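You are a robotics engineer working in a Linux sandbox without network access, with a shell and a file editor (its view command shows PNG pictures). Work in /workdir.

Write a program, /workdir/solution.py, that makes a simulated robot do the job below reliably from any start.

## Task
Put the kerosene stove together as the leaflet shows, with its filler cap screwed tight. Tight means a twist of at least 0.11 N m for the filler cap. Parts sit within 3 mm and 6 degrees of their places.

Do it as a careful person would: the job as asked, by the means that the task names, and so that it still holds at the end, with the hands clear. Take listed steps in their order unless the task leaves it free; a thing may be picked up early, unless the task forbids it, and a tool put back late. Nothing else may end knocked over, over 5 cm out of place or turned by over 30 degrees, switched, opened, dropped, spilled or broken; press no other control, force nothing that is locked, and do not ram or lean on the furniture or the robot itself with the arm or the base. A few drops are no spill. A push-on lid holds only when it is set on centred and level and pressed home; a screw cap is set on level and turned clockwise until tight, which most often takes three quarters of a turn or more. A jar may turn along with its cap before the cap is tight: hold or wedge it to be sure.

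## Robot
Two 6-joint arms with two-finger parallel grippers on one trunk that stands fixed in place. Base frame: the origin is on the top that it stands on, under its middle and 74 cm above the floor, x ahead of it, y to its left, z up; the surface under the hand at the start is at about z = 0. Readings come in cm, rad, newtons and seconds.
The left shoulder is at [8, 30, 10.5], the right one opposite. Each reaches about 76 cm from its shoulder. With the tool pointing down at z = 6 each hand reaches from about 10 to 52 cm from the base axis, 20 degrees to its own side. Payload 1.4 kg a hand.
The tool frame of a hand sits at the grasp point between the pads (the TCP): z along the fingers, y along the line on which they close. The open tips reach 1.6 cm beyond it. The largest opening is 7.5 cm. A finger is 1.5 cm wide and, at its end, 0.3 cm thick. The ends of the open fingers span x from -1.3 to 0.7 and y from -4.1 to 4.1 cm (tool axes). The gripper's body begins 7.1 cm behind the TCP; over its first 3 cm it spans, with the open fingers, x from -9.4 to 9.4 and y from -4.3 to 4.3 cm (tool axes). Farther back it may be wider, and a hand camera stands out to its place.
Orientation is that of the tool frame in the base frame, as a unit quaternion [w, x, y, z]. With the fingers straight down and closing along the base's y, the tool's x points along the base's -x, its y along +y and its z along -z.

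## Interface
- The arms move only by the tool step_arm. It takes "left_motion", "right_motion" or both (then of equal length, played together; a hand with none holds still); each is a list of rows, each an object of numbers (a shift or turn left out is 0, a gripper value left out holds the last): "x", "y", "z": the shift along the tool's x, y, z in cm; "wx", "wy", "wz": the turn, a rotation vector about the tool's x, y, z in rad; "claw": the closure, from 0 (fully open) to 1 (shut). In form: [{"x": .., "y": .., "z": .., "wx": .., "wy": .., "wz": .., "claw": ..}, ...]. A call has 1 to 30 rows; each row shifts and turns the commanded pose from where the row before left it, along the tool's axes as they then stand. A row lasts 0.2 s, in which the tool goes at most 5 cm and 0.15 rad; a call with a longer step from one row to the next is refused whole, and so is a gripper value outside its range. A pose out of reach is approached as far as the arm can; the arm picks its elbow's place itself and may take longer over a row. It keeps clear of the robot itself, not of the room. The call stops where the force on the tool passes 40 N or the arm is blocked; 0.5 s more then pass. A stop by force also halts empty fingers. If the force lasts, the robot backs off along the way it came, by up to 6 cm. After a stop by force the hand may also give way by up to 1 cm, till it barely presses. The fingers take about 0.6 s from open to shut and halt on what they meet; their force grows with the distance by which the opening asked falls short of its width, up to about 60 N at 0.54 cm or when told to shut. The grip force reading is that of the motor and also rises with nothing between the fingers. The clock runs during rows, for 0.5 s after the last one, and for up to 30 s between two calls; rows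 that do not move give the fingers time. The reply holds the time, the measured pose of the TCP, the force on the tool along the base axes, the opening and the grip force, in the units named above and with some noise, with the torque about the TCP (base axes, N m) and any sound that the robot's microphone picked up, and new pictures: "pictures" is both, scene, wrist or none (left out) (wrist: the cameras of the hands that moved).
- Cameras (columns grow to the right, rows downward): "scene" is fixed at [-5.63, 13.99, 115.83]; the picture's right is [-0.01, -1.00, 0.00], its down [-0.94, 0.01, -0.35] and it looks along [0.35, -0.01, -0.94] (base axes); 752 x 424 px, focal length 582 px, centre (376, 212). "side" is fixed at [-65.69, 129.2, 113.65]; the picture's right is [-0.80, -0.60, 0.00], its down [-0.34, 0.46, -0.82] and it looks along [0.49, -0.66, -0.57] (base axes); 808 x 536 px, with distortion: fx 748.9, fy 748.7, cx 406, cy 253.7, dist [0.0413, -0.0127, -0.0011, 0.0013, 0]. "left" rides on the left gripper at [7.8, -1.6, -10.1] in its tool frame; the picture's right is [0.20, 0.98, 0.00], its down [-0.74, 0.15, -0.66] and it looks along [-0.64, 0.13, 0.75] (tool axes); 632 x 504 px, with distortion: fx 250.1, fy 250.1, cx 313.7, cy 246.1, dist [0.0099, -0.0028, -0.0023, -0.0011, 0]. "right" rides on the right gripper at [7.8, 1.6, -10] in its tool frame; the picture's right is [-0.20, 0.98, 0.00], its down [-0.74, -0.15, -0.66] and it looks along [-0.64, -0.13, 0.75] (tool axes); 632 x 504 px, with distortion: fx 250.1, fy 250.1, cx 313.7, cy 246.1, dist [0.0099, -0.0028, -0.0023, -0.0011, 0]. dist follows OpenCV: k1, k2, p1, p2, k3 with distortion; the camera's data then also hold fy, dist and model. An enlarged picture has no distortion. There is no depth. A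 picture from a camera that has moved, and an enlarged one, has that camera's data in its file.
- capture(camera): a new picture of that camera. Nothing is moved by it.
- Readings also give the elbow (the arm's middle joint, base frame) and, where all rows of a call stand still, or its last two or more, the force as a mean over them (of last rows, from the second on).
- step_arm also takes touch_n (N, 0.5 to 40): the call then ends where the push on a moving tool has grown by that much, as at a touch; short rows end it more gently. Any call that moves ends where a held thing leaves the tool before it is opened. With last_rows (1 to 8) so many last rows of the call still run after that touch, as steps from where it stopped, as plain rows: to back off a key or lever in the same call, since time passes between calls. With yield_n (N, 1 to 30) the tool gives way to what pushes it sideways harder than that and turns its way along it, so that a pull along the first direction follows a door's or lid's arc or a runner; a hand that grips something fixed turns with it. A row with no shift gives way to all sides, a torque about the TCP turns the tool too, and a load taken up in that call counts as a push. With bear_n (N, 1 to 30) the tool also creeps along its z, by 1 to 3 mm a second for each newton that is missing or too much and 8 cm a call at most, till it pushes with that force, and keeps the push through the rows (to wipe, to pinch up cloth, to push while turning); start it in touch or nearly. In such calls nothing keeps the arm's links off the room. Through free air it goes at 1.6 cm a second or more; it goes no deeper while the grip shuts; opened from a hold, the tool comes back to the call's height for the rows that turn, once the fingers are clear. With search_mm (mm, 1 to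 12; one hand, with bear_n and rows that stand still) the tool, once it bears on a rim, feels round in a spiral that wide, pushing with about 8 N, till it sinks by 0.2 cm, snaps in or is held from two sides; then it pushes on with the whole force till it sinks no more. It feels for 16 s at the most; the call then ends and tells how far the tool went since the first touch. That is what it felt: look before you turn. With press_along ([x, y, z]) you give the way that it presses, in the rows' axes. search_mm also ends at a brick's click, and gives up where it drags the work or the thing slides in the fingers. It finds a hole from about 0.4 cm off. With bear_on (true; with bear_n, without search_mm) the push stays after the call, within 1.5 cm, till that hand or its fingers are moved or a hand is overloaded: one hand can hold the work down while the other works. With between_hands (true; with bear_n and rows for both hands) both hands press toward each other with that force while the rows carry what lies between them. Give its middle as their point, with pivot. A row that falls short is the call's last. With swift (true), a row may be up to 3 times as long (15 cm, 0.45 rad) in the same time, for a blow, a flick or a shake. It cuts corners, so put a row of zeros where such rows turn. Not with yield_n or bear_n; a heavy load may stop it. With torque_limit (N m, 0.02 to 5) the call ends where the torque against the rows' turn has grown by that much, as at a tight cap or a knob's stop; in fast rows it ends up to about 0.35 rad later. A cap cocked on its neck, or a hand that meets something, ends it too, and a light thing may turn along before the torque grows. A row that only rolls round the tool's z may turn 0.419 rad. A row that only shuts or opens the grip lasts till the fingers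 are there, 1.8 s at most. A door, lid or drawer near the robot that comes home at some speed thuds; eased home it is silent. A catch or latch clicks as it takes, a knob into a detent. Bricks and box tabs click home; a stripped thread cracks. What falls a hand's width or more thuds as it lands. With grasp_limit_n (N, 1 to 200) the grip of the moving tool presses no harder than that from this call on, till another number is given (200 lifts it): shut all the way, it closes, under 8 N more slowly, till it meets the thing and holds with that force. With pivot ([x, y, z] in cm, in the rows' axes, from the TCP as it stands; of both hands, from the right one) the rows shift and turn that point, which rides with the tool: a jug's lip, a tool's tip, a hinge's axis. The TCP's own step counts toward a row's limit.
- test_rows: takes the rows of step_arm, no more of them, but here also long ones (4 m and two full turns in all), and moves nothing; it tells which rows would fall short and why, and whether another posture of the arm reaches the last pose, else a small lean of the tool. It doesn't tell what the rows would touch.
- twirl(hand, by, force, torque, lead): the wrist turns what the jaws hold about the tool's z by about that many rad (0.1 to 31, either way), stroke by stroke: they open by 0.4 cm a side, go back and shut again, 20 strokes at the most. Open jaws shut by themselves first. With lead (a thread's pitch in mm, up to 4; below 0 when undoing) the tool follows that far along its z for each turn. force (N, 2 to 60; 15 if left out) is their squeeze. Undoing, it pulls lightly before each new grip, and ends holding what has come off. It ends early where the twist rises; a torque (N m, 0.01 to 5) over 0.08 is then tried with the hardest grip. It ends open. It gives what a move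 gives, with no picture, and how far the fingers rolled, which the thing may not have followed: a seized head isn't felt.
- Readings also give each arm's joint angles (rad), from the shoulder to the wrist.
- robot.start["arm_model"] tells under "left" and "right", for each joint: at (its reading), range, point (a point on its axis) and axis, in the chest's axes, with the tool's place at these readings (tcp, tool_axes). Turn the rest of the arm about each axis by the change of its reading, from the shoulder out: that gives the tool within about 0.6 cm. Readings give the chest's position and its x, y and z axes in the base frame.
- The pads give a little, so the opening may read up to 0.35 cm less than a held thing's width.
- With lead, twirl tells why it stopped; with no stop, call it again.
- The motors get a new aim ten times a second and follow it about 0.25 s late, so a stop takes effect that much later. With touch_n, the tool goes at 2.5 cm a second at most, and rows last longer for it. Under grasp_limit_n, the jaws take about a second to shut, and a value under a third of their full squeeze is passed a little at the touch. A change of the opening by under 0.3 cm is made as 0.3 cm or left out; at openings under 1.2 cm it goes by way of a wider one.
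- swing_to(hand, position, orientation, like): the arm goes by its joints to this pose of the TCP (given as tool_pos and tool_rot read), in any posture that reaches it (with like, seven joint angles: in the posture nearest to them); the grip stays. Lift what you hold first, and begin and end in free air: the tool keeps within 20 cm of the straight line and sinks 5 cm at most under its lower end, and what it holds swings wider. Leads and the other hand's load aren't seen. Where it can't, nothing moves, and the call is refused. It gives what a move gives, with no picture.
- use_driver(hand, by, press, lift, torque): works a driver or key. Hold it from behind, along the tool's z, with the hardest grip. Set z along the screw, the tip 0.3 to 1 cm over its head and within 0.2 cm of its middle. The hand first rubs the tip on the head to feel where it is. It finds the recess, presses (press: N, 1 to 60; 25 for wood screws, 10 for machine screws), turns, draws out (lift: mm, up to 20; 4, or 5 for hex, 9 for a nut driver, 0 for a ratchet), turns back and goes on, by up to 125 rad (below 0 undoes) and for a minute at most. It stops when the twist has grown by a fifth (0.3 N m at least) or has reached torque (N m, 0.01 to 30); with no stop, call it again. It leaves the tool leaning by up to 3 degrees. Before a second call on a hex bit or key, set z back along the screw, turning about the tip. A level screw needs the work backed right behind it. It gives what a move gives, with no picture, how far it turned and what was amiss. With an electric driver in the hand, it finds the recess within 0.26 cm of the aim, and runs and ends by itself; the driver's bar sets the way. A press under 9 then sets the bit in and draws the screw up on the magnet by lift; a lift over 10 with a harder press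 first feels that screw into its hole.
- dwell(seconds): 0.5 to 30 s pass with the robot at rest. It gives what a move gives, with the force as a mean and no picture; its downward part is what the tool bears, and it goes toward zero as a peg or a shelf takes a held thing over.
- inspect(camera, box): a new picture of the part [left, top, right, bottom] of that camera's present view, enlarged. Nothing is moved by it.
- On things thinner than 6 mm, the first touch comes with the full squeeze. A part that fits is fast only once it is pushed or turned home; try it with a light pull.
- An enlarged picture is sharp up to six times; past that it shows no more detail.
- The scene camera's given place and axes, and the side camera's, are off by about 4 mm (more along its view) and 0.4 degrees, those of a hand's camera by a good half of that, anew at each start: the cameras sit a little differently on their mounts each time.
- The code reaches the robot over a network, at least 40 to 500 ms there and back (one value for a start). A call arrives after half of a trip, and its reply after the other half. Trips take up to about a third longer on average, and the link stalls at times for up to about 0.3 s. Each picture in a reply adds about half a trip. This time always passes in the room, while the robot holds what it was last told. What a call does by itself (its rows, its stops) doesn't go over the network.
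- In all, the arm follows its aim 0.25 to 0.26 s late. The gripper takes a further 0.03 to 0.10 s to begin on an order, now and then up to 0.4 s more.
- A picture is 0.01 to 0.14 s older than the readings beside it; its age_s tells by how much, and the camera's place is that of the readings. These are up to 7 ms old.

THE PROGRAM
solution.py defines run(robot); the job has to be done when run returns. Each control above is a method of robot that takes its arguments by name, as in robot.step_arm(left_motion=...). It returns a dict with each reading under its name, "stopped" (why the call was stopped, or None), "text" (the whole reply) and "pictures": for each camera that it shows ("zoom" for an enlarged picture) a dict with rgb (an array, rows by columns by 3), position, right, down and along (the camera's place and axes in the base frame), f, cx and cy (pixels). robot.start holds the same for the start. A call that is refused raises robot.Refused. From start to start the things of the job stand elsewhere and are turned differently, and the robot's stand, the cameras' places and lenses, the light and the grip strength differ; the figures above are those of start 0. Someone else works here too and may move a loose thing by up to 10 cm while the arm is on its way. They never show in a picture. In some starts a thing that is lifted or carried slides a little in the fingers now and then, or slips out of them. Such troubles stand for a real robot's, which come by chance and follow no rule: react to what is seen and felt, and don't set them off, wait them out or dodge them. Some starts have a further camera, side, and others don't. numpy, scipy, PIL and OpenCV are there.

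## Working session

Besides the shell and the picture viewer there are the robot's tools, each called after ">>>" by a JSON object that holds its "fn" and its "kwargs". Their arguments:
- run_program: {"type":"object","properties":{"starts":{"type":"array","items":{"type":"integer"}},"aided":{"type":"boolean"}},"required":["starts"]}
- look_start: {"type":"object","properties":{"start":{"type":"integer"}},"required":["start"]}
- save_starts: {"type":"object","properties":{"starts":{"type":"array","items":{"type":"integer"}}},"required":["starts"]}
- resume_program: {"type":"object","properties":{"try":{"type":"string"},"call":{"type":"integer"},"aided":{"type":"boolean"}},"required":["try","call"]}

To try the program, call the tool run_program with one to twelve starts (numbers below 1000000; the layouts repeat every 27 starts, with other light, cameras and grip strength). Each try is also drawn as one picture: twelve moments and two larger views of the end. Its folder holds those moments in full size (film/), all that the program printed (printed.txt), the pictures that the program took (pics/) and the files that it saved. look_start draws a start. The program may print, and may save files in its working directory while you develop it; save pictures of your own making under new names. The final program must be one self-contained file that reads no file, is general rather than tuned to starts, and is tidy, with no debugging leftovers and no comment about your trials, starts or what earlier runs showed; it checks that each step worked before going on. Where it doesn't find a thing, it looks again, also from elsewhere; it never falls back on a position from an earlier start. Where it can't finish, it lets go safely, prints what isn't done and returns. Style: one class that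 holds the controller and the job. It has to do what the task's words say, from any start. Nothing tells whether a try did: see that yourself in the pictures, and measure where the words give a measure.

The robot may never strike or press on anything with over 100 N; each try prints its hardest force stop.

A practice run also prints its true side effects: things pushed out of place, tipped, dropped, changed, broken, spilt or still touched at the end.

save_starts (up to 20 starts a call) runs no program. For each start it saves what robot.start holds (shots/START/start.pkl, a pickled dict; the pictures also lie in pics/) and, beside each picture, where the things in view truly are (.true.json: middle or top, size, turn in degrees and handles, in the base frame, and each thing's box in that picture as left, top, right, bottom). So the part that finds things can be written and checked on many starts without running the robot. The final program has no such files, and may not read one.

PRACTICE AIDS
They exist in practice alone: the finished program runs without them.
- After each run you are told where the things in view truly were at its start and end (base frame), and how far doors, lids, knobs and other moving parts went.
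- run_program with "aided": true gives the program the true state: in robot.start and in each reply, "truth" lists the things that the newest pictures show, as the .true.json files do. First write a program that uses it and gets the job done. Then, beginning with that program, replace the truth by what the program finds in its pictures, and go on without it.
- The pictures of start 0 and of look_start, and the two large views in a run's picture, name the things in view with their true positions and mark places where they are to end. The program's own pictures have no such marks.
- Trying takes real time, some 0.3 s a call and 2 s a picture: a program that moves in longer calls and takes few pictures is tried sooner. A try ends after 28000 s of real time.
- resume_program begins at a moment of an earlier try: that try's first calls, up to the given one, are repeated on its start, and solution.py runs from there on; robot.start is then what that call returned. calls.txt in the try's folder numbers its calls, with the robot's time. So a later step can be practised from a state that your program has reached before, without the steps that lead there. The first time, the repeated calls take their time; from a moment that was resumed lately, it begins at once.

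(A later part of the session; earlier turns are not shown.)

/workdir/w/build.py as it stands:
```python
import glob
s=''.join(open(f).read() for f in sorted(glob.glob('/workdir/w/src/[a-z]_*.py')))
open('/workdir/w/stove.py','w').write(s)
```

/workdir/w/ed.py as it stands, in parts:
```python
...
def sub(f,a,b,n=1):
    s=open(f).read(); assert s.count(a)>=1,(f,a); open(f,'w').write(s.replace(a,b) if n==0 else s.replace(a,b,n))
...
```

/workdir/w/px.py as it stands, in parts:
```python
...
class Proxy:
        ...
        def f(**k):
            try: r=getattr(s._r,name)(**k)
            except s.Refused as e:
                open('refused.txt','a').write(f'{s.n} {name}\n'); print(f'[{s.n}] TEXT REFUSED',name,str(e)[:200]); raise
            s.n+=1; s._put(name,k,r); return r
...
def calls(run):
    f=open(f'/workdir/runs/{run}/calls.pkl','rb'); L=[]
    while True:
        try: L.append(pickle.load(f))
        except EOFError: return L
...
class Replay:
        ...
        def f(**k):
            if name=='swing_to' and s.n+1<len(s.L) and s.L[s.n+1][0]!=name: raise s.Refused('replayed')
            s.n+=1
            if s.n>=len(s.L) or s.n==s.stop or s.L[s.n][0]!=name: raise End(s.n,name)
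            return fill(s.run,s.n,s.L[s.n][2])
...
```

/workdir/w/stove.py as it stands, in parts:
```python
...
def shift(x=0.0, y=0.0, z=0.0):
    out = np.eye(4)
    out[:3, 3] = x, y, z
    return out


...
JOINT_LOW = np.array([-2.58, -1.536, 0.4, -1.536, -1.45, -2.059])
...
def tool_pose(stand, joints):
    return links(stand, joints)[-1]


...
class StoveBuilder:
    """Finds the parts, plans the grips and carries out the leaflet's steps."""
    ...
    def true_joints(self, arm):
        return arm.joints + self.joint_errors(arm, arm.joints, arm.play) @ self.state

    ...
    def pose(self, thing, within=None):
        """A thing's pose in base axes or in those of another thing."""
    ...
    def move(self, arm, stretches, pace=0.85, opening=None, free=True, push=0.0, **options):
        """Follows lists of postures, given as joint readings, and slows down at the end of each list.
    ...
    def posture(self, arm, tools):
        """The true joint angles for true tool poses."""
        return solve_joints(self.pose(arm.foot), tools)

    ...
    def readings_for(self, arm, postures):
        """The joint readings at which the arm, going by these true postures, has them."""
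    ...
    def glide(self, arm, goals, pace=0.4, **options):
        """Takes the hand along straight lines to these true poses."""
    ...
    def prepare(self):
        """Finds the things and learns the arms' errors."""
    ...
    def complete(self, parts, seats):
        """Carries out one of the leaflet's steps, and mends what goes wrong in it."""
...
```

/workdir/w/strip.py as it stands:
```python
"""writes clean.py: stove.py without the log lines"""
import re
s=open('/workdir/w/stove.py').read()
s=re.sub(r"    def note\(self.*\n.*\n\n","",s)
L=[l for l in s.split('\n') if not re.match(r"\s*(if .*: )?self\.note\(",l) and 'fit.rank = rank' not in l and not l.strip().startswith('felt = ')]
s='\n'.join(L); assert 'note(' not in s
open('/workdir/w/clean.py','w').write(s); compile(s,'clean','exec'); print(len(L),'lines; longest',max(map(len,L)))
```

```bash
cd /workdir/w; sed -n '/    def above_seat/,/    def let_go/p' src/e_job.py; cat src/c_motion.py | sed -n '/def glide/,$p'
```

```text
    def above_seat(self, job, height, aside=(0, 0)):
        """The pose of a job's part at some height above its seat."""
        return shift(*aside, height) @ self.pose(job.seat.parent) @ job.target

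    def aim(self, job, arm, zoom=1.0):
        """Looks at the held part and at what it goes into; tells whether the latter shows."""
        view = self.hand_view(arm, self.above_seat(job, job.seat.depth + 1.5)[:3, 3], zoom)
        if not self.is_gripping(job.arm, job.arm.grip):
            raise Trouble(f"the {job.thing.kind} slipped out of the fingers")
        if job.thing.kind == "leg" and arm is job.arm and not job.grip.rough:
            self.see_slide(arm)
        seen = self.see_holder(view, job.seat.parent)
        if job.seat.parent is self.plate:
            points, tangents, _ = self.edges_in_view(view, self.plate)
            view.blocked |= edge_mask(view, self.pose(self.plate, view.camera), points, 0.2 * tangents)
        self.see_held(view, job.thing, job.grip.play)
        if job.thing.kind == "leg" and job.thing.last.any() and arm is job.arm and self.see_reversed(view, job.thing):
            raise Trouble("the leg is held upside down")
        return seen

    def watch(self, job):
        """Has the free hand look from the side at the held part and its seat; tells whether the latter shows."""
        free, mouth = self.other(job.arm), self.above_seat(job, job.seat.depth + 0.3)[:3, 3]
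        try:
            self.travel(free, self.viewpoint(free, mouth, 0.6, [self.pose(job.arm.camera)[:3, 3]], [job.thing]))
        except NoWay:
            return False
        self.note("WATCH", self.pose(free.camera)[:3, 3] - mouth)
        far = length(self.pose(free.camera)[:3, 3] - mouth)
        self.loosen(job.thing, SLID[1] * job.grip.play / 3)
        seen = self.aim(job, free, far / 18)
        if seen and job.thing.shape.radius < 2.5:
            self.aim(job, free, far / 7)
        self.park(free)
        return seen

    def height(self, job):
        """How far a job's part is above its seat."""
        return -self.miss(job.thing, self.above_seat(job, 0))[5]

    def wriggle(self, job, aside):
        """Pushes a part that has caught on a rim gently down and moves it round in a small circle."""
        middle = shift(*self.miss(job.thing, self.above_seat(job, 0, aside))[3:5]) @ self.pose(job.arm.hand)
        circle = [shift(*polar(0.25, angle)) @ middle for angle in np.arange(9) * np.pi / 4]
        self.glide(job.arm, [middle, *circle, middle], 0.03, free=False, push=2.5)

    def lower(self, job, aside, slack):
        """Lowers the lined-up part slowly and in stages; tells whether it went in all the way.

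        The plate gives way a little under a support that has caught on its slot's rim, so that has to sink well beyond.
        """
        arm, thing, depth, caught = job.arm, job.thing, job.seat.depth, np.inf

        def sinks_to(height):
            loose = slack * (2.5, 2.5, 1, 0.6, 0.6, 0.4) if height > depth - 1.2 else slack
            push = WEIGHTS[thing.kind] * (height < -0.2)
            self.nudge(arm, thing, self.above_seat(job, height, aside), loose, 0.05, free=False, push=push)
            self.note("dip" if height > depth - 1.2 else "down", self.miss(thing, self.above_seat(job, max(height, 0))) * 10, "F", self.reply[arm.side + "_force"])
            return self.height(job) < max(height, 0) + 0.42

        for stage in [*np.arange(depth - 0.8, -0.1, -0.9), -0.25]:
            if (stage > -0.2 and self.height(job) < stage) or sinks_to(stage):
                continue
            if thing.shape.radius > 2.5 or not depth:
                return False
            caught = self.height(job)
            self.wriggle(job, aside)
            self.note("WRIGGLE", self.miss(thing, self.above_seat(job, max(stage, 0))) * 10, "F", self.reply[arm.side + "_force"])
            if not sinks_to(np.clip(self.height(job), -0.25, stage)):
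                return False
        return job.seat.parent is not self.plate or self.height(job) < caught - 0.45

    def set_in(self, job):
        """Carries the held part over its seat, lines it up and lowers it in."""
        arm, thing, depth = job.arm, job.thing, job.seat.depth

        def tool(height):
            return self.above_seat(job, height) @ self.pose(arm.hand, thing)

        lift = max(self.free_height(thing, self.above_seat(job, 0)), depth + 1.5) + 1.5 * (thing.kind == "leg")
        self.travel(arm, raised(self.pose(arm.foot), self.posture(arm, tool(depth + 1.5)), lift - depth - 1.5))
        if not (self.aim(job, arm) or self.watch(job)):
            raise missing(self.root(job.seat.parent))
        if not np.isfinite(self.strain(arm, tool(0)[None], (0, depth + 0.5), arm.opening, [thing])):
            raise Trouble(f"the {thing.kind} cannot be set in as it is held")
        self.glide(arm, [tool(max(lift - 1.5, depth + 1.2)), tool(depth + 0.5)])
        small = thing.shape.radius < 2.5
        fine = 0.07 if small else 0.1
        slack = np.array([0.015, 0.015, {"plate": 0.008, "support": 0.02}.get(thing.kind, 0.3), fine, fine, 0.25])
        sight = np.arctan2(*(tool(0) - self.pose(arm.camera))[1::-1, 3])
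        for attempt, aside in enumerate([(0, 0)] * 4 + [polar(0.2, sight + k * np.pi / 2) for k in (2, 0, 1, 3)]):
            seen = self.aim(job, arm, 1 + small)
            delicate = depth and (arm.grip.rough or thing.kind == "support")
            if attempt in (2, 4) or (attempt == 1 and not seen) or (attempt < 2 and delicate):
                self.watch(job)
            self.settle(arm, thing, self.above_seat(job, depth + 0.4, aside), slack)
            if length(self.miss(thing, self.above_seat(job, 0, aside))[3:5]) > 0.7:
                raise Trouble(f"the {thing.kind} cannot be lined up as it is held")
            if self.lower(job, aside, slack):
                return
            self.lift(arm, self.miss(thing, self.above_seat(job, depth + 0.6))[5])
        raise Trouble(f"the {thing.kind} does not go in")

    def let_go(self, job):
    def glide(self, arm, goals, pace=0.4, **options):
        """Takes the hand along straight lines to these true poses."""
        start, postures = self.pose(arm.hand), []
        for goal in goals:
            step = to_step(inverse(start) @ goal)
            count = int(length(step[3:]) + 10 * length(step[:3])) + 1
            postures += [self.posture(arm, start @ to_pose(step * (k + 1) / count)) for k in range(count)]
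            start = goal
        self.move(arm, [self.readings_for(arm, postures)], pace, **options)

    def lift(self, arm, height):
        self.glide(arm, [shift(z=height) @ self.pose(arm.hand)], free=False)

    def miss(self, thing, goal):
        """The turn and shift, in base axes, that would bring a thing to a goal pose."""
        pose = self.pose(thing)
        return np.r_[to_step(goal @ inverse(pose))[:3], goal[:3, 3] - pose[:3, 3]]

    def nudge(self, arm, thing, goal, slack, pace=0.3, **options):
        """A small move of the hand or what it holds.  A joint that moves stops a little amiss, so few are used."""
        joints = self.true_joints(arm)
        screws = joint_screws(self.pose(arm.foot), joints)
        slopes = adjoint(shift(*-self.pose(thing)[:3, 3])) @ screws / np.array(slack)[:, None]
        wanted = self.miss(thing, goal) / slack
        best = np.inf, None
        for used in list(product((0, 1), repeat=6))[1:]:
            part = slopes * used
            change = np.linalg.solve(part.T @ part + np.eye(6) * 300, part.T @ wanted)
            cost = ((wanted - part @ change) ** 2).sum() + ((part * JOINT_SCATTER) ** 2).sum() + 300 * change @ change
            best = min(best, (cost, change), key=lambda one: one[0])
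        self.move(arm, [self.readings_for(arm, [joints + best[1]])], pace, **options)

    def settle(self, arm, thing, goal, slack):
        """Nudges the hand or what it holds until it is at a goal pose within the slack."""
        for _ in range(6):
            self.note("  miss", self.miss(thing, goal) * 10)
            if abs(self.miss(thing, goal) / slack).max() < 1:
                return
            self.nudge(arm, thing, goal, slack)

    def set_fingers(self, arm, opening):
        self.order("step_arm", **{arm.side + "_motion": [{"claw": 1 - min(opening / FULL_OPENING, 1)}]})
```

```bash
cd /workdir/w; grep -n "def posture" -A14 stove.py; grep -n "^def raised" -A16 stove.py; grep -n "def rise" -A8 stove.py; grep -n "def strain" -A32 stove.py; grep -n "^def solve" -A40 stove.py | head -60; grep -n -E "^(LIMITS|RANGE|JOINT)" stove.py; cat px.py | head -40; python3 - <<'E'
from px import *
import numpy as np
L=calls('038_start157')
for n in (340,345,347,349,353,354,355,356,357,358,450,459,464,465,495,530,535,536,574,575):
    r=L[n][2]; print(n,L[n][0],r.get('right_joint angles'),r.get('right_tool_pos'),r.get('right_grip_width'),r.get('stopped'))
E
```

```text
1544:    def posture(self, arm, tools):
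1545-        """The true joint angles for true tool poses."""
1546-        return solve_joints(self.pose(arm.foot), tools)
1547-
1548-    def offsets(self, arm):
1549-        """Roughly, what the true joints differ from their readings."""
1550-        return self.joint_errors(arm, MID_POSTURE, np.zeros(6)) @ self.state
1551-
1552-    def readings_for(self, arm, postures):
1553-        """The joint readings at which the arm, going by these true postures, has them."""
1554-        if np.isnan(postures).any():
1555-            raise NoWay(f"a place is out of the {arm.side} arm's reach")
1556-        play, last, offsets, readings = arm.play, self.true_joints(arm), self.offsets(arm), []
1557-        for joints in postures:
1558-            play = np.where(abs(joints - last) > 2e-4, np.sign(last - joints), play)
200:def raised(stand, joints, height):
201-    """A posture with the hand so much higher, and as little turned as the joints allow."""
202-    above = solve_joints(stand, shift(z=height) @ tool_pose(stand, joints))
203-    if np.isnan(above).any() or wrist_reach(above) < 6:
204-        above = joints - (0, height / 45, 0, 0, 0, 0)
205-    return np.clip(above, np.minimum(JOINT_LOW + 0.08, joints), np.maximum(JOINT_HIGH - 0.08, joints))
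206-
207-
208-def densely(postures, step):
209-    return np.vstack([postures[:1]] + [np.linspace(a, b, int(abs(b - a).max() / step) + 2)[1:]
210-                                       for a, b in zip(postures, postures[1:])])
211-
212-
213-def shortest_way(stops, is_clear):
214-    """The postures that lead from the first of these to the second by clear legs, or None."""
215-    stops = stops[is_clear(stops) | (np.arange(len(stops)) < 2)]
216-    lengths = length((stops[:, None] - stops) * (1.5, 1.5, 1.5, 1, 1, 0.6)) + 0.2
1737:    def rise(self, thing, pose, grip):
1738-        """How far the hand has to be raised from a grip for the fingers to be well above a thing at a pose."""
1739-        return (thing.shape.height - grip.pose[2, 3] if lean(pose) < 1 else thing.shape.radius + 1.5) + 3.5
1740-
1741-    def starts(self, things, pose=None, wanted=lambda arm, grip: True):
1742-        """The wanted ways to get hold of one of the things, where it is or at a given pose, with their costs."""
1743-        for arm in self.arms:
1744-            if arm.held and pose is None:
1745-                yaws = np.arange(0, 6.28, SYMMETRY.get(arm.held.kind, np.radians(15)))
1652:    def strain(self, arm, tools, heights, opening, ignored=()):
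1653-        """How awkward each tool pose is, also when raised by these heights; infinite where it cannot be had."""
1654-        joints = np.array([self.posture(arm, shift(z=height) @ tools) for height in heights])
1655-        room = joint_room(joints - self.offsets(arm)).min(0)
1656-        fit = np.flatnonzero(room > 0.025)
1657-        costs = np.full(len(tools), np.inf)
1658-        if len(fit):
1659-            joints = joints[:, fit]
1660-            reach = wrist_reach(joints).min(0)
1661-            gap = self.gaps(arm, joints, hand_balls(opening), [*ignored] + [other.body for other in self.arms]).min(0)
1662-            cost = (0.04 / room[fit] + 0.6 * joints[0, :, 4] ** 2 + 0.3 / (joints[0, :, 2] - 0.3)
1663-                    + 4 / np.maximum(reach - 4, 1) + 0.02 * reach + 2.5 * np.exp(-np.maximum(gap, 0) / 0.3)
1664-                    + 8 * ((room[fit] < 0.06) | (gap < 0.08) | (reach < 7)))
1665-            cost += sum(3 * np.exp(-length(joints[0] - shunned) ** 2 / 0.3) for shunned in arm.shunned)
1666-            costs[fit] = np.where((gap > -0.15) & (reach > 6), cost, np.inf)
1667-        return costs
1668-
1669-    def blindness(self, arm, tools, point, ignored):
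1670-        """For each tool pose, whether a point is hidden from the hand's camera or beyond its picture."""
1671-        cameras = tools @ self.pose(arm.camera, arm.hand)
1672-        eyes, ahead = cameras[:, :3, 3], apply(inverse(cameras), point[None])[:, 0]
1673-        hidden = ahead[:, 1] < -0.9 * ahead[:, 2]
1674-        for thing in self.solid_things():
1675-            if thing not in ignored and thing.kind != "arm" and length(self.pose(thing)[:2, 3] - point[:2]) < 25:
1676-                local = inverse(self.pose(thing))
1677-                hidden |= hidden_by(thing.shape, apply(local, np.tile(point, (len(tools), 1))), apply(local, eyes))
1678-        return hidden
1679-
1680-    def viewpoint(self, arm, point, steep, eyes=(), ignored=()):
1681-        """A posture in which a free hand's camera sees a point well, so steeply, and not as these eyes did.
1682-
1683-        The hand keeps above the height of the things whose place is not known.
1684-        """
140:def solve_joints(stand, pose):
141-    """Joint angles for tool poses; not a number where a pose is too far away."""
142-    pose = inverse(stand) @ pose
143-    wrist = pose[..., :3, 3] - pose[..., :3, :3] @ TOOL
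144-    pan = np.arctan2(wrist[..., 1], wrist[..., 0])
145-    local = turn(2, -pan) @ pose
146-    pitch = np.arctan2(local[..., 0, 2], local[..., 2, 2])
147-    pitch = (pitch + 1.5) % (2 * np.pi) - 1.5
148-    yaw = -np.arcsin(np.clip(local[..., 1, 2], -1, 1))
149-    rest = turn(0, -yaw) @ turn(1, -pitch) @ local
150-    out = length(wrist[..., :2]) - SHOULDER_OFFSET - WRIST * np.sin(pitch)
151-    up = wrist[..., 2] - WRIST * np.cos(pitch)
152-    cosine = (out ** 2 + up ** 2 - UPPER_ARM ** 2 - FOREARM ** 2) / (2 * UPPER_ARM * FOREARM)
153-    bend = np.arccos(np.where(abs(cosine) < 1, cosine, np.nan))
154-    upper = np.arctan2(out, up) - np.arctan2(FOREARM * np.sin(bend), UPPER_ARM + FOREARM * np.cos(bend))
155-    elbow = bend + ELBOW_BEND
156-    return np.stack([pan, upper, elbow, pitch - upper - elbow, yaw,
157-                     np.arctan2(rest[..., 1, 0], rest[..., 0, 0])], -1)
158-
159-
160-def joint_room(joints):
161-    """Distance of postures from the nearest joint stop."""
162-    return np.nan_to_num(np.minimum(joints - JOINT_LOW, JOINT_HIGH - joints).min(-1), nan=-1.0)
163-
164-
165-def gravity_load(joints):
166-    """Rough share of the arm's weight on shoulder, elbow and wrist."""
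167-    _, upper, fore, pitch, _, _, tool = links(np.eye(4), joints)
168-    ahead = [*polar(1, joints[0]), 0]
169-    shoulder, elbow, wrist = (frame[:3, 3] @ ahead for frame in (upper, fore, pitch))
170-    hand = apply(tool, (-3, 0, -13)) @ ahead
171-    return np.array([hand + 0.8 * wrist + 1.5 * elbow - 3.3 * shoulder,
172-                     hand + 0.6 * wrist - 1.6 * elbow, hand - wrist]) / 30
173-
174-
175-def joint_lag(joints):
176-    """How far friction holds each joint behind its command."""
177-    shoulder, _, wrist = abs(gravity_load(joints))
178-    return np.array([0.0052, 0.0033 + 0.004 * shoulder, 0.0095, 0.007 + 0.01 * wrist, 0.006, 0.0065])
179-
180-
106:JOINT_AXES = (2, 1, 1, 1, 0, 2)
107:JOINT_LOW = np.array([-2.58, -1.536, 0.4, -1.536, -1.45, -2.059])
108:JOINT_HIGH = np.array([2.58, 2.059, 3.0, 1.536, 1.45, 2.059])
109:JOINT_GIVE = np.array([0.01, 0.01, 0.016, 0.083, 0.09, 0.12]) / 100
110:JOINT_SCATTER = np.array([0.002, 0.002, 0.002, 0.0015, 0.0012, 0.0015])
111:JOINT_PLAY = 0.003
"""Logging proxy and replay robot."""
import pickle,time,os,glob,numpy as np,cv2,json
def strip(r):
    r=dict(r); r.pop('text',None) if not r.get('stopped') and 'keep' not in r else None
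    r['pictures']={c:{k:v for k,v in p.items() if k!='rgb'} for c,p in (r.get('pictures') or {}).items()}
    return r
class Proxy:
    def __init__(s,robot):
        s._r=robot; s.start=robot.start; s.Refused=robot.Refused; s.n=0; s.f=open('calls.pkl','wb'); s._put('start',{},robot.start)
    def _put(s,name,k,r):
        q=strip(r)
        q['text']=r.get('text')
        odd=[l for l in (r.get('text') or '').split('\n') if not l.startswith(('t:','left_','right_','chest','left joints allow','right joints allow','stops so far')) and l.strip()]
        if odd and name not in('start','capture','inspect'): print(f'[{s.n}] TEXT',name,' | '.join(odd)[:400])
        pickle.dump((name,k,q),s.f); s.f.flush()
    def __getattr__(s,name):
        def f(**k):
            try: r=getattr(s._r,name)(**k)
            except s.Refused as e:
                open('refused.txt','a').write(f'{s.n} {name}\n'); print(f'[{s.n}] TEXT REFUSED',name,str(e)[:200]); raise
            s.n+=1; s._put(name,k,r); return r
        return f
def calls(run):
    f=open(f'/workdir/runs/{run}/calls.pkl','rb'); L=[]
    while True:
        try: L.append(pickle.load(f))
        except EOFError: return L
_N={}
def picfile(run,n,c):
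    if run not in _N:
        nums=sorted({int(os.path.basename(f).split('_')[0]) for f in glob.glob(f'/workdir/runs/{run}/pics/*.png')})
        _N[run]=dict(zip([i for i,x in enumerate(calls(run)) if x[2]['pictures']],nums))
    return f'/workdir/runs/{run}/pics/{_N[run][n]:03d}_{c}.png'
def fill(run,n,r):
    r=dict(r); r['pictures']={c:dict(p,rgb=cv2.imread(picfile(run,n,c))[...,::-1].copy()) for c,p in r['pictures'].items()}
    return r
class End(BaseException): pass
class Replay:
    class Refused(Exception): pass
    def __init__(s,run,stop=None):
340 capture None None None None
345 step_arm [0.302, 0.466, 0.0, 0.885, 1.22, 1.07, -0.855] [49.14, -11.22, 23.91] 1.29 None
347 step_arm [0.3, 0.503, 0.0, 0.897, 1.211, 1.063, -0.848] [49.6, -11.08, 21.99] 1.29 None
349 step_arm [0.302, 0.501, 0.0, 0.922, 1.216, 1.047, -0.927] [49.39, -10.98, 21.27] 1.29 None
353 step_arm [0.305, 0.496, 0.0, 0.955, 1.208, 1.037, -0.993] [49.23, -10.81, 20.59] 1.29 None
354 step_arm [0.288, 0.506, 0.0, 0.972, 1.206, 1.007, -1.037] [49.43, -11.18, 19.78] 1.29 None
355 step_arm [0.288, 0.508, 0.0, 0.972, 1.206, 1.005, -1.038] [49.44, -11.19, 19.74] 2.39 None
356 capture None None None None
357 step_arm [0.288, 0.515, 0.0, 0.972, 1.206, 1.005, -1.04] [49.52, -11.16, 19.4] 3.58 None
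358 step_arm [0.283, 0.654, 0.0, 0.579, 1.391, 1.0, -1.045] [51.34, -10.84, 23.74] 3.58 None
450 step_arm [0.305, 0.508, 0.0, 0.871, 1.211, 1.08, -0.81] [49.79, -10.94, 22.45] 1.3 None
459 step_arm [0.309, 0.572, 0.0, 0.733, 1.326, 1.052, -0.915] [49.66, -10.56, 23.02] 1.3 None
464 step_arm [0.293, 0.579, 0.0, 0.838, 1.312, 0.995, -1.126] [49.74, -10.79, 19.99] 1.3 None
465 step_arm [0.295, 0.572, 0.0, 0.848, 1.311, 0.995, -1.126] [49.6, -10.8, 19.94] 2.39 None
495 step_arm [0.295, 0.454, 0.0, 0.956, 1.124, 1.051, -0.808] [50.0, -10.86, 23.07] 1.27 None
530 step_arm [0.328, 0.529, 0.0, 0.831, 1.232, 1.066, -0.869] [49.75, -9.71, 22.74] 1.27 None
535 step_arm [0.314, 0.487, 0.0, 1.0, 1.161, 1.019, -1.005] [49.3, -10.09, 20.02] 1.27 None
536 step_arm [0.314, 0.489, 0.0, 1.002, 1.161, 1.016, -1.012] [49.3, -10.05, 19.94] 2.46 None
574 step_arm [0.41, 0.283, 0.0, 1.325, 0.808, 1.407, -0.272] [48.36, -9.91, 20.18] 2.46 None
575 step_arm [0.407, 0.367, 0.0, 0.969, 1.08, 1.403, -0.271] [48.19, -10.05, 25.92] 2.46 None
```

```bash
cd /workdir/w; sed -n '/    def readings_for/,/    def glide/p' src/c_motion.py; grep -n "self.lift(" stove.py; grep -n "ELBOW_BEND =\|ELBOW_BEND," stove.py; sed -n '/    def take/,/    def above_seat/p' src/e_job.py | head -70; cat ed.py
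```

```text
    def readings_for(self, arm, postures):
        """The joint readings at which the arm, going by these true postures, has them."""
        if np.isnan(postures).any():
            raise NoWay(f"a place is out of the {arm.side} arm's reach")
        play, last, offsets, readings = arm.play, self.true_joints(arm), self.offsets(arm), []
        for joints in postures:
            play = np.where(abs(joints - last) > 2e-4, np.sign(last - joints), play)
            readings.append(joints - self.joint_errors(arm, joints - offsets, play) @ self.state)
            last = joints
        return np.clip(readings, JOINT_LOW + 0.02, JOINT_HIGH - 0.02)

    def travel(self, arm, goal, opening=None):
        """Goes to a true posture by a free way, and meanwhile sets the opening."""
        if not arm.in_step:
            with suppress(Trouble):
                self.swing(arm, arm.joints + arm.bias + arm.droop)
        stops = self.route(arm, goal, max(arm.opening, opening or 0))
        self.move(arm, self.readings_for(arm, stops)[:, None], opening=opening)

    def park(self, arm):
        if not self.is_parked(arm):
            self.travel(arm, PARKED[arm.side] + self.offsets(arm))

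    def glide(self, arm, goals, pace=0.4, **options):
2042:        self.lift(arm, lift + 0.5)
2046:                self.lift(arm, -0.9)
2162:            self.lift(arm, self.miss(thing, self.above_seat(job, depth + 0.6))[5])
2172:        self.lift(arm, self.rise(thing, self.pose(thing), job.grip))
2279:                self.lift(arm, 4)
104:SHOULDER_OFFSET, UPPER_ARM, FOREARM, ELBOW_BEND, WRIST = 2.0, 26.4, 25.224, 0.2402, 7.4
    def take(self, job):
        """Looks at a part from above, grips it and lifts it clear."""
        arm, thing, grip = job.arm, job.thing, job.grip
        slack = (0.03, 0.03, 0.03, 0.1, 0.1, 0.12)
        rise = self.rise(thing, self.pose(thing), grip)
        if self.is_lying(thing):
            rise = max(rise, self.free_height(thing, self.pose(thing)))
        self.approach(arm, shift(z=rise) @ self.pose(thing) @ job.hold @ job.skew, grip.opening)
        self.sight(arm, thing)
        goal = self.pose(thing) @ job.hold @ job.skew
        if self.is_lying(thing):
            goals = np.array([goal @ shift(y=aside) for aside in (0, -0.3, 0.3)])
            gaps = self.clearance(moved_balls(goals, hand_balls(grip.opening)), [thing, arm.body], -3)
            goal = goals[np.minimum(gaps, 0.5).argmax()]
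            self.settle(arm, arm.hand, shift(z=rise - 0.4) @ goal, slack)
        try:
            self.glide(arm, [shift(z=rise - 0.8) @ goal, goal])
            self.settle(arm, arm.hand, goal, slack)
        except Stopped:
            if abs(self.miss(arm.hand, goal)[3:] / (0.35, 0.35, 0.6)).max() > 1:
                raise
        lift = self.free_height(thing, self.pose(thing))
        astray = to_step(self.pose(thing, arm.hand) @ job.hold @ job.skew)
        self.set_fingers(arm, 0)
        self.note("width", arm.opening, self.reply[arm.side + "_finger_force"], "astray", astray * 10)
        if not self.is_gripping(arm, grip):
            raise Trouble(f"the fingers missed the {thing.kind}", None if thing.parent else thing)
        doubts = ((0.04, 0.02, 0.06, 0.1, 0.05, 0.08) if grip.wall
                  else (0.015, 0.03, 0.015, 0.2, 0.02, 0.2) if self.is_lying(thing)
                  else (0.008, 0.015, 0.012, 0.06, 0.02, 0.06) + length(to_step(job.skew)[:3]) * ASKEW[2] * grip.play)
        self.put(thing, arm.hand, to_pose(astray * ALONG_PADS) @ inverse(job.hold), doubts)
        arm.held, arm.grip, thing.failures = thing, grip, 0
        self.lift(arm, lift + 0.5)
        self.note("lifted", lift, self.pose(thing)[2, 3], arm.opening)
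        if not self.is_gripping(arm, grip):
            if arm.opening > 0.05:
                self.lift(arm, -0.9)
            raise Trouble(f"the {thing.kind} slid through the fingers")

    def is_gripping(self, arm, grip):
        return abs(arm.opening - grip.width) < 0.5 and arm.opening > 0.05

    def see_holder(self, view, holder):
        """Whether a view shows a rack or the stove where it is expected; the bare table is always there."""
        if holder not in self.family(self.tank):
            self.see_around(view)
            return holder is None or any(self.see(view, holder, whole=whole, extras=JOGGED) for whole in (True, False))
        seen = [self.see(view, self.tank, 0.45, shown=0.08, extras=JOGGED[:2])]
        seen += [self.see(view, member, 0.45, shown=0.08) for member in self.family(self.tank)[1:]
                 if member.shape.radius > 2.5 or member.kind == "leg"]
        return any(seen) or self.see(view, self.tank, 0.45, shown=0.05, whole=True, extras=JOGGED)

    def above_seat(self, job, height, aside=(0, 0)):
A,B,C,D,E=[f'/workdir/w/src/{n}.py' for n in('a_base','b_est','c_motion','d_plan','e_job')]
def sub(f,a,b,n=1):
    s=open(f).read(); assert s.count(a)>=1,(f,a); open(f,'w').write(s.replace(a,b) if n==0 else s.replace(a,b,n))
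def between(f,a,b,new):
    s=open(f).read(); i=s.index(a); j=s.index(b,i) if b else len(s); open(f,'w').write(s[:i]+new+s[j:])
```

```bash
cd /workdir/w; cp -r src src_v2; grep -n "def true_joints" -A4 stove.py; python3 - <<'E'
from ed import *
sub(C,'''        self.glide(arm, [shift(z=height) @ self.pose(arm.hand)], free=False)
''','''        """Raises the hand straight up; once the arm is stretched out, the shoulder does the rest."""
        count, postures = int(abs(height)) + 1, [self.true_joints(arm)]
        for rise in np.linspace(0, height, count + 1)[1:]:
            above = self.posture(arm, shift(z=rise) @ self.pose(arm.hand))
            postures.append(above if above[2] > JOINT_LOW[2] else postures[-1] - (0, height / count / 45, 0, 0, 0, 0))
        self.move(arm, [self.readings_for(arm, postures[1:])], 0.4, free=False)
''')
E
python3 build.py; python3 strip.py; python3 lint.py; sed -n '40,80p' px.py; grep -n "    def move" -A3 stove.py
```

```text
985:    def true_joints(self, arm):
986-        return arm.joints + self.joint_errors(arm, arm.joints, arm.play) @ self.state
987-
988-    def frame(self, thing):
989-        """A thing's pose, and the small step in base axes that each unknown gives it."""
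2355 lines; longest 120
unused def run
unused local doubt {'self'}
unused local rise {'self'}
unused local is_parked {'self'}
unused local is_gripping {'self'}
undefined set()
unread attrs set()
2355 lines; >120: 0 >130: 0 max 120
[(2340, 'print("Not in place: " + ", ".join(undone) if undone else "The stove is put together.")'), (2348, 'print(f"Stopped, as {trouble}.")')]
    def __init__(s,run,stop=None):
        s.run=run; s.L=calls(run); s.n=0; s.start=fill(run,0,s.L[0][2]); s.stop=stop
    def __getattr__(s,name):
        def f(**k):
            if name=='swing_to' and s.n+1<len(s.L) and s.L[s.n+1][0]!=name: raise s.Refused('replayed')
            s.n+=1
            if s.n>=len(s.L) or s.n==s.stop or s.L[s.n][0]!=name: raise End(s.n,name)
            return fill(s.run,s.n,s.L[s.n][2])
        return f
1503:    def move(self, arm, stretches, pace=0.85, opening=None, free=True, push=0.0, **options):
1504-        """Follows lists of postures, given as joint readings, and slows down at the end of each list.
1505-
1506-        Each command leads its joint by what friction holds it back and, if the hand holds a part, by its droop.
```

```bash
cd /workdir/w; cat > t108.py <<'E'
import numpy as np,io,contextlib,sys
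from px import *
import stove
from stove import *
np.set_printoptions(suppress=True,precision=2,linewidth=200)
run=sys.argv[1]
R=Replay(run,stop=int(sys.argv[2])); b=StoveBuilder(R); out=[]
lift=StoveBuilder.lift; rf=StoveBuilder.readings_for
def spy(self,arm,height):
    start=self.pose(arm.hand)
    def r(arm,postures):
        P=tool_pose(self.pose(arm.foot),np.array(postures))[:,:3,3]-start[:3,3]
        out.append((R.n,round(float(height),1),P[-1].round(2),round(float(abs(P[:,:2]).max()),3)))
        del self.readings_for
        return rf(self,arm,postures)
    self.readings_for=r
    lift(self,arm,height)
StoveBuilder.lift=spy
with contextlib.redirect_stdout(io.StringIO()):
    try: b.prepare(); [b.complete(p,s) for p,s in b.steps]
    except End: pass
print(len(out),'lifts; sideways >0.01:',[o for o in out if o[3]>0.01]); print(out[-2:])
E
(timeout 550 python3 t108.py 038_start157 356 & timeout 550 python3 t108.py 038_start143 999; wait)
```

```text
3 lifts; sideways >0.01: []
[(80, 2.9, array([0.  , 0.  , 2.88]), 0.0), (86, 4.0, array([ 0., -0.,  4.]), 0.0)]
3 lifts; sideways >0.01: []
[(115, 3.0, array([-0.,  0.,  3.]), 0.0), (121, 4.0, array([ 0., -0.,  4.]), 0.0)]
```

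```bash
cd /workdir/w; cat > t109.py <<'E'
import numpy as np,io,contextlib,sys,importlib.util
from px import *
np.set_printoptions(suppress=True,linewidth=200)
sp=importlib.util.spec_from_file_location('m',sys.argv[2]); m=importlib.util.module_from_spec(sp); sp.loader.exec_module(m)
R=Replay(sys.argv[1],stop=130); b=m.StoveBuilder(R)
with contextlib.redirect_stdout(open(sys.argv[3],'w')):
    try: b.prepare(); [b.complete(p,s) for p,s in b.steps]
    except End as e: print('END',e)
    sys.stdout.flush()
E
(python3 t109.py 038_start157 ../runs/038_start157/stove_used.py /tmp/a.txt & python3 t109.py 038_start157 stove.py /tmp/b.txt; wait); tail -n2 /tmp/a.txt /tmp/b.txt | cut -c1-150; diff /tmp/a.txt /tmp/b.txt | head -12 | cut -c1-150; echo; grep -v TEXT ../runs/038_start157/log.txt | diff - /tmp/a.txt | head -12 | cut -c1-150
```

```text
==> /tmp/a.txt <==
[] width 1.04 52.8 astray [-0.03 -0.02 -0.06  0.38  0.18 -0.67]
END (130, 'step_arm')

==> /tmp/b.txt <==
[] TROUBLE the right arm fell short
END (87, 'step_arm')
99,160c99,101
< [] ===== wick tube right 2.4 tilt 0.35 w 1.2 t 184.8 
< []   check tank 0.7 0.69 13.62
< []   check wick rack 0.6 0.81 13.4
< []   check drum 0.65 0.82 10.39
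< []   check narrow sleeve 0.0 0.0 0.0
< []   see tank True share 0.58 shown 0.51 sur 22 rank 0 [0.12 0.07 0.   1.59 1.78 3.25]
< []   see wide sleeve True share 0.71 shown 0.65 sur 18 rank 0 [-0.01 -0.01 -0.06 -5.03 -1.69  0.25]
< []   see wick rack True share 0.64 shown 0.86 sur 10 rank 1 [-0.13 -0.03  0.14 -4.62 -2.02 -0.62]
< []   see wick tube True share 0.60 shown 0.77 sur 0 rank 0 [-0.08  0.01  0.    0.02  0.05 -0.02]
< []   miss [-0.01  0.02  0.03  1.13  0.39  0.47]
< []   miss [-0.03 -0.01 -0.    1.14 -0.02  1.11]

1,881c1,160
< [14]   choose leaflet 1.0
< [14]   choose tank 0.81
< [14]   find tank [ -0.     0.    -1.43  37.5  -12.29  -0.03]
< [14]   choose plate 0.87
< [14]   find plate [-0.    0.   -2.09 47.87 21.83 -0.01]
< [14]   choose drum 0.49
< [14]   find drum [ -0.    -0.     0.    44.35 -39.66  -0.  ]
< [14]   choose wide sleeve 0.55
< [14]   find wide sleeve [  0.    -0.     0.01  43.95 -64.15   0.  ]
< [14]   choose narrow sleeve 0.68
< [14]   find narrow sleeve [ -0.    -0.     0.01  15.82 -46.96  -0.  ]
```

```bash
cd /workdir/w; sed -n '92,101p' /tmp/b.txt | cut -c1-150; sed -n '/    def move/,/    def posture/p' stove.py; grep -n "random\|rng" stove.py
```

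```text
[]   miss [-0.01 -0.08 -0.05 -0.34  0.14  0.08]
[] turn 12.48 [np.float64(12.484270239756526)] miss [-0.08  0.09 -0.    0.28  0.21 -0.43] F [-1.3, -0.3, -1.4] T [0.02, 0.18, -0.08] 3.07
[] turn 12.57 [np.float64(12.484270239756526), np.float64(12.565076702650538)] miss [-0.02  0.19 -0.   -0.51 -0.07 -1.06] F [-0.1, 0.2, 0.0] T [0.04, 
[] turn 12.59 [np.float64(12.484270239756526), np.float64(12.565076702650538), np.float64(12.586692753174221)] miss [-0.09  0.3  -0.   -0.9  -0.69 -1.
[]   see tank True share 0.62 shown 0.89 sur 2 rank 0 [ 0.04 -0.02 -0.01  0.52  1.43  0.92]
[]   see cap True share 0.88 shown 1.00 sur 6 rank 0 [ 0.18  0.31  0.    0.54 -0.66 -0.76]
[] seated [ 0.18  0.31  0.    0.41 -0.5  -0.7 ] felt -1.68 True
[] ===== wick tube right 2.42 tilt 0.35 w 1.2 t 184.8 
[] TROUBLE the right arm fell short
END (87, 'step_arm')
    def move(self, arm, stretches, pace=0.85, opening=None, free=True, push=0.0, **options):
        """Follows lists of postures, given as joint readings, and slows down at the end of each list.

        Each command leads its joint by what friction holds it back and, if the hand holds a part, by its droop.
        Moves in free air improve that lead.
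        """
        way = arm.joints[None]
        for postures in stretches:
            way = np.vstack([way, paced(arm.stand, np.vstack([way[-1], postures]), pace)[1:]])
        steps, lag = np.diff(way, axis=0), arm.friction * joint_lag(way[-1])
        lead = np.clip(arm.command - arm.joints - arm.bias - arm.droop, -1.2 * lag, 1.2 * lag)
        span = abs(steps).sum(0)
        arm.bias = arm.bias * np.exp(-0.3 * span.max())
        rows = []
        for step, joints in zip(steps, way[1:]):
            lead = lead + np.minimum(abs(step) / 0.001, 1) * (np.sign(step) * lag - lead)
            arm.droop = self.droop(arm, joints, push) if arm.held else np.zeros(6)
            command = joints + arm.bias + lead + arm.droop
            rows += rows_between(tool_pose(arm.stand, arm.command), tool_pose(arm.stand, command))
            arm.command = command
        if opening is not None:
            rows[0]["claw"] = 1 - opening / FULL_OPENING
        parts = np.array_split(rows, (len(rows) + 29) // 30)
        for part, stretch in zip(parts, np.array_split(np.vstack([way, way[-1]]), len(parts))):
            arm.way = stretch
            self.order("step_arm", **{arm.side + "_motion": list(part)}, **options)
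        miss = way[-1] - arm.joints
        if free and abs(miss).max() > 0.06:
            arm.in_step = False
            raise Stopped(f"the {arm.side} arm fell short")
        if free:
            miss = np.clip(miss, -0.015, 0.015) * (span > 0.002)
            arm.bias = np.clip(arm.bias + 0.5 * miss, -0.035, 0.035)
            arm.friction = np.clip(arm.friction + 0.15 * miss * np.sign(lead) / lag, 0.4, 2)

    def unfold(self, arm):
        """From the starting posture up, back and aside, clear of the scene camera's view."""
        tucked = [np.r_[pan, TUCKED[1:]] for pan in (arm.joints[0], PARKED[arm.side][0])]
        self.move(arm, [[arm.joints + (0, -0.3, -0.1, 0, 0, 0), *tucked]], free=False)
        self.swing(arm, PARKED[arm.side])

    def posture(self, arm, tools):
605:    random = np.random.default_rng(0)
606:    draws = random.normal(size=(int(np.clip(30 * scale ** 2, 300, 5000)), 6)) * 1.4
612:        draws = np.vstack([best, np.repeat(best, 40, 0) + random.normal(size=(640, 6)) * min(0.6, blur / scale)])
898:        self.random = np.random.default_rng(0)
1318:        middles = np.insert(self.random.choice(MAP_PLACES.reshape(-1, 2), count, p=odds / odds.sum()), 2, radius, 1)
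1319:        rises = self.random.exponential(3.0, count) * (self.random.random(count) < 0.6)
1321:        pitches = self.random.normal(0, 2 * rises / SHAPES[kind].height)
1322:        return middles, np.c_[(*polar(np.cos(pitches), self.random.uniform(0, 2 * np.pi, count)), np.sin(pitches))]
1332:            steps = self.random.normal(0, jitter, (2, len(best), 4)) * (np.arange(len(best))[:, None] % 30) / 30
1343:        around = self.ground(self.random.normal(thing.last, 4, (1500, 3)))
1692:        postures = self.random.uniform((pan - 1.2, -1.2, 0.7, -0.6, -1.2, -1.8),
1858:        random = np.random.default_rng(len(arm.shunned))
1869:                tried = np.clip(posture + random.normal(0, stride, (40, 6)), JOINT_LOW + 0.1, JOINT_HIGH - 0.1)
1877:        between = ends[0] + random.random((60, 1)) * (ends[1] - ends[0]) + random.normal(0, 0.3, (60, 6))
```

```bash
cd /workdir/w; grep -m1 "===== wick" ../runs/038_start157/log.txt; cat > t110.py <<'E'
import numpy as np,io,contextlib,sys
from px import *
from stove import *
np.set_printoptions(suppress=True,precision=2,linewidth=200)
R=Replay(sys.argv[1],stop=int(sys.argv[2])); b=StoveBuilder(R); out=[]
new=StoveBuilder.lift
class Got(Exception): pass
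def grab(self,f):
    def r(arm,postures): raise Got(np.array(postures))
    self.readings_for=r
    try: f()
    except Got as g: return g.args[0]
    finally: del self.readings_for
def spy(self,arm,height):
    old=lambda: self.glide(arm,[shift(z=height)@self.pose(arm.hand)],free=False)
    a,c=grab(self,old),grab(self,lambda:new(self,arm,height))
    P=tool_pose(self.pose(arm.foot),c)[:,:3,3]-self.pose(arm.hand)[:3,3]
    out.append((R.n,float(height),len(a),len(c),float(abs(a[-1]-c[-1]).max()),P[-1]))
    old()
StoveBuilder.lift=spy
with contextlib.redirect_stdout(io.StringIO()):
    try: b.prepare(); [b.complete(p,s) for p,s in b.steps]
    except End: pass
print(sys.argv[1],R.n,len(out),'lifts; differing:'); [print('  ',o) for o in out if o[2]!=o[3] or not o[4]<1e-9]
E
(timeout 560 python3 t110.py 038_start157 540 & timeout 560 python3 t110.py 038_start143 999; wait)
```

```text
[82] ===== wick tube right 2.4 tilt 0.35 w 1.2 t 184.8 
038_start157 540 43 lifts; differing:
   (109, 4.0, 4, 5, 4.440892098500626e-16, array([-0.,  0.,  4.]))
   (129, 4.0, 4, 5, 4.440892098500626e-16, array([-0., -0.,  4.]))
   (333, 5.0, 5, 6, 2.220446049250313e-16, array([0., 0., 5.]))
   (355, 5.902635438306284, 6, 6, nan, array([-0.28, -0.09,  5.83]))
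   (402, 5.0, 5, 6, 5.551115123125783e-17, array([0., 0., 5.]))
   (407, 4.0, 4, 5, 3.219646771412954e-15, array([0., 0., 4.]))
   (440, 5.0, 5, 6, 4.440892098500626e-16, array([-0.,  0.,  5.]))
   (465, 5.902635438306284, 6, 6, nan, array([-0.81, -0.26,  5.68]))
   (467, 4.0, 5, 5, nan, array([-0.21, -0.07,  3.95]))
   (536, 5.902635438306284, 6, 6, nan, array([-0.29, -0.1 ,  5.84]))
038_start143 519 42 lifts; differing:
   (242, 4.0, 4, 5, 4.440892098500626e-16, array([-0.,  0.,  4.]))
   (372, 5.0, 5, 6, 2.220446049250313e-16, array([0., 0., 5.]))
   (392, 5.0, 5, 6, 4.440892098500626e-16, array([0., 0., 5.]))
   (433, 2.0, 2, 3, 3.3306690738754696e-16, array([-0.,  0.,  2.]))
   (502, 2.0, 2, 3, 8.881784197001252e-16, array([ 0., -0.,  2.]))
```

```bash
cd /workdir/w; python3 build.py; python3 strip.py; cp clean.py final_v3.py; cp clean.py ../solution.py; diff final_v2.py ../solution.py
```

```text
2355 lines; longest 120
1574c1574,1579
<         self.glide(arm, [shift(z=height) @ self.pose(arm.hand)], free=False)
---
>         """Raises the hand straight up; once the arm is stretched out, the shoulder does the rest."""
>         count, postures = int(abs(height)) + 1, [self.true_joints(arm)]
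>         for rise in np.linspace(0, height, count + 1)[1:]:
>             above = self.posture(arm, shift(z=rise) @ self.pose(arm.hand))
>             postures.append(above if above[2] > JOINT_LOW[2] else postures[-1] - (0, height / count / 45, 0, 0, 0, 0))
>         self.move(arm, [self.readings_for(arm, postures[1:])], 0.4, free=False)
```

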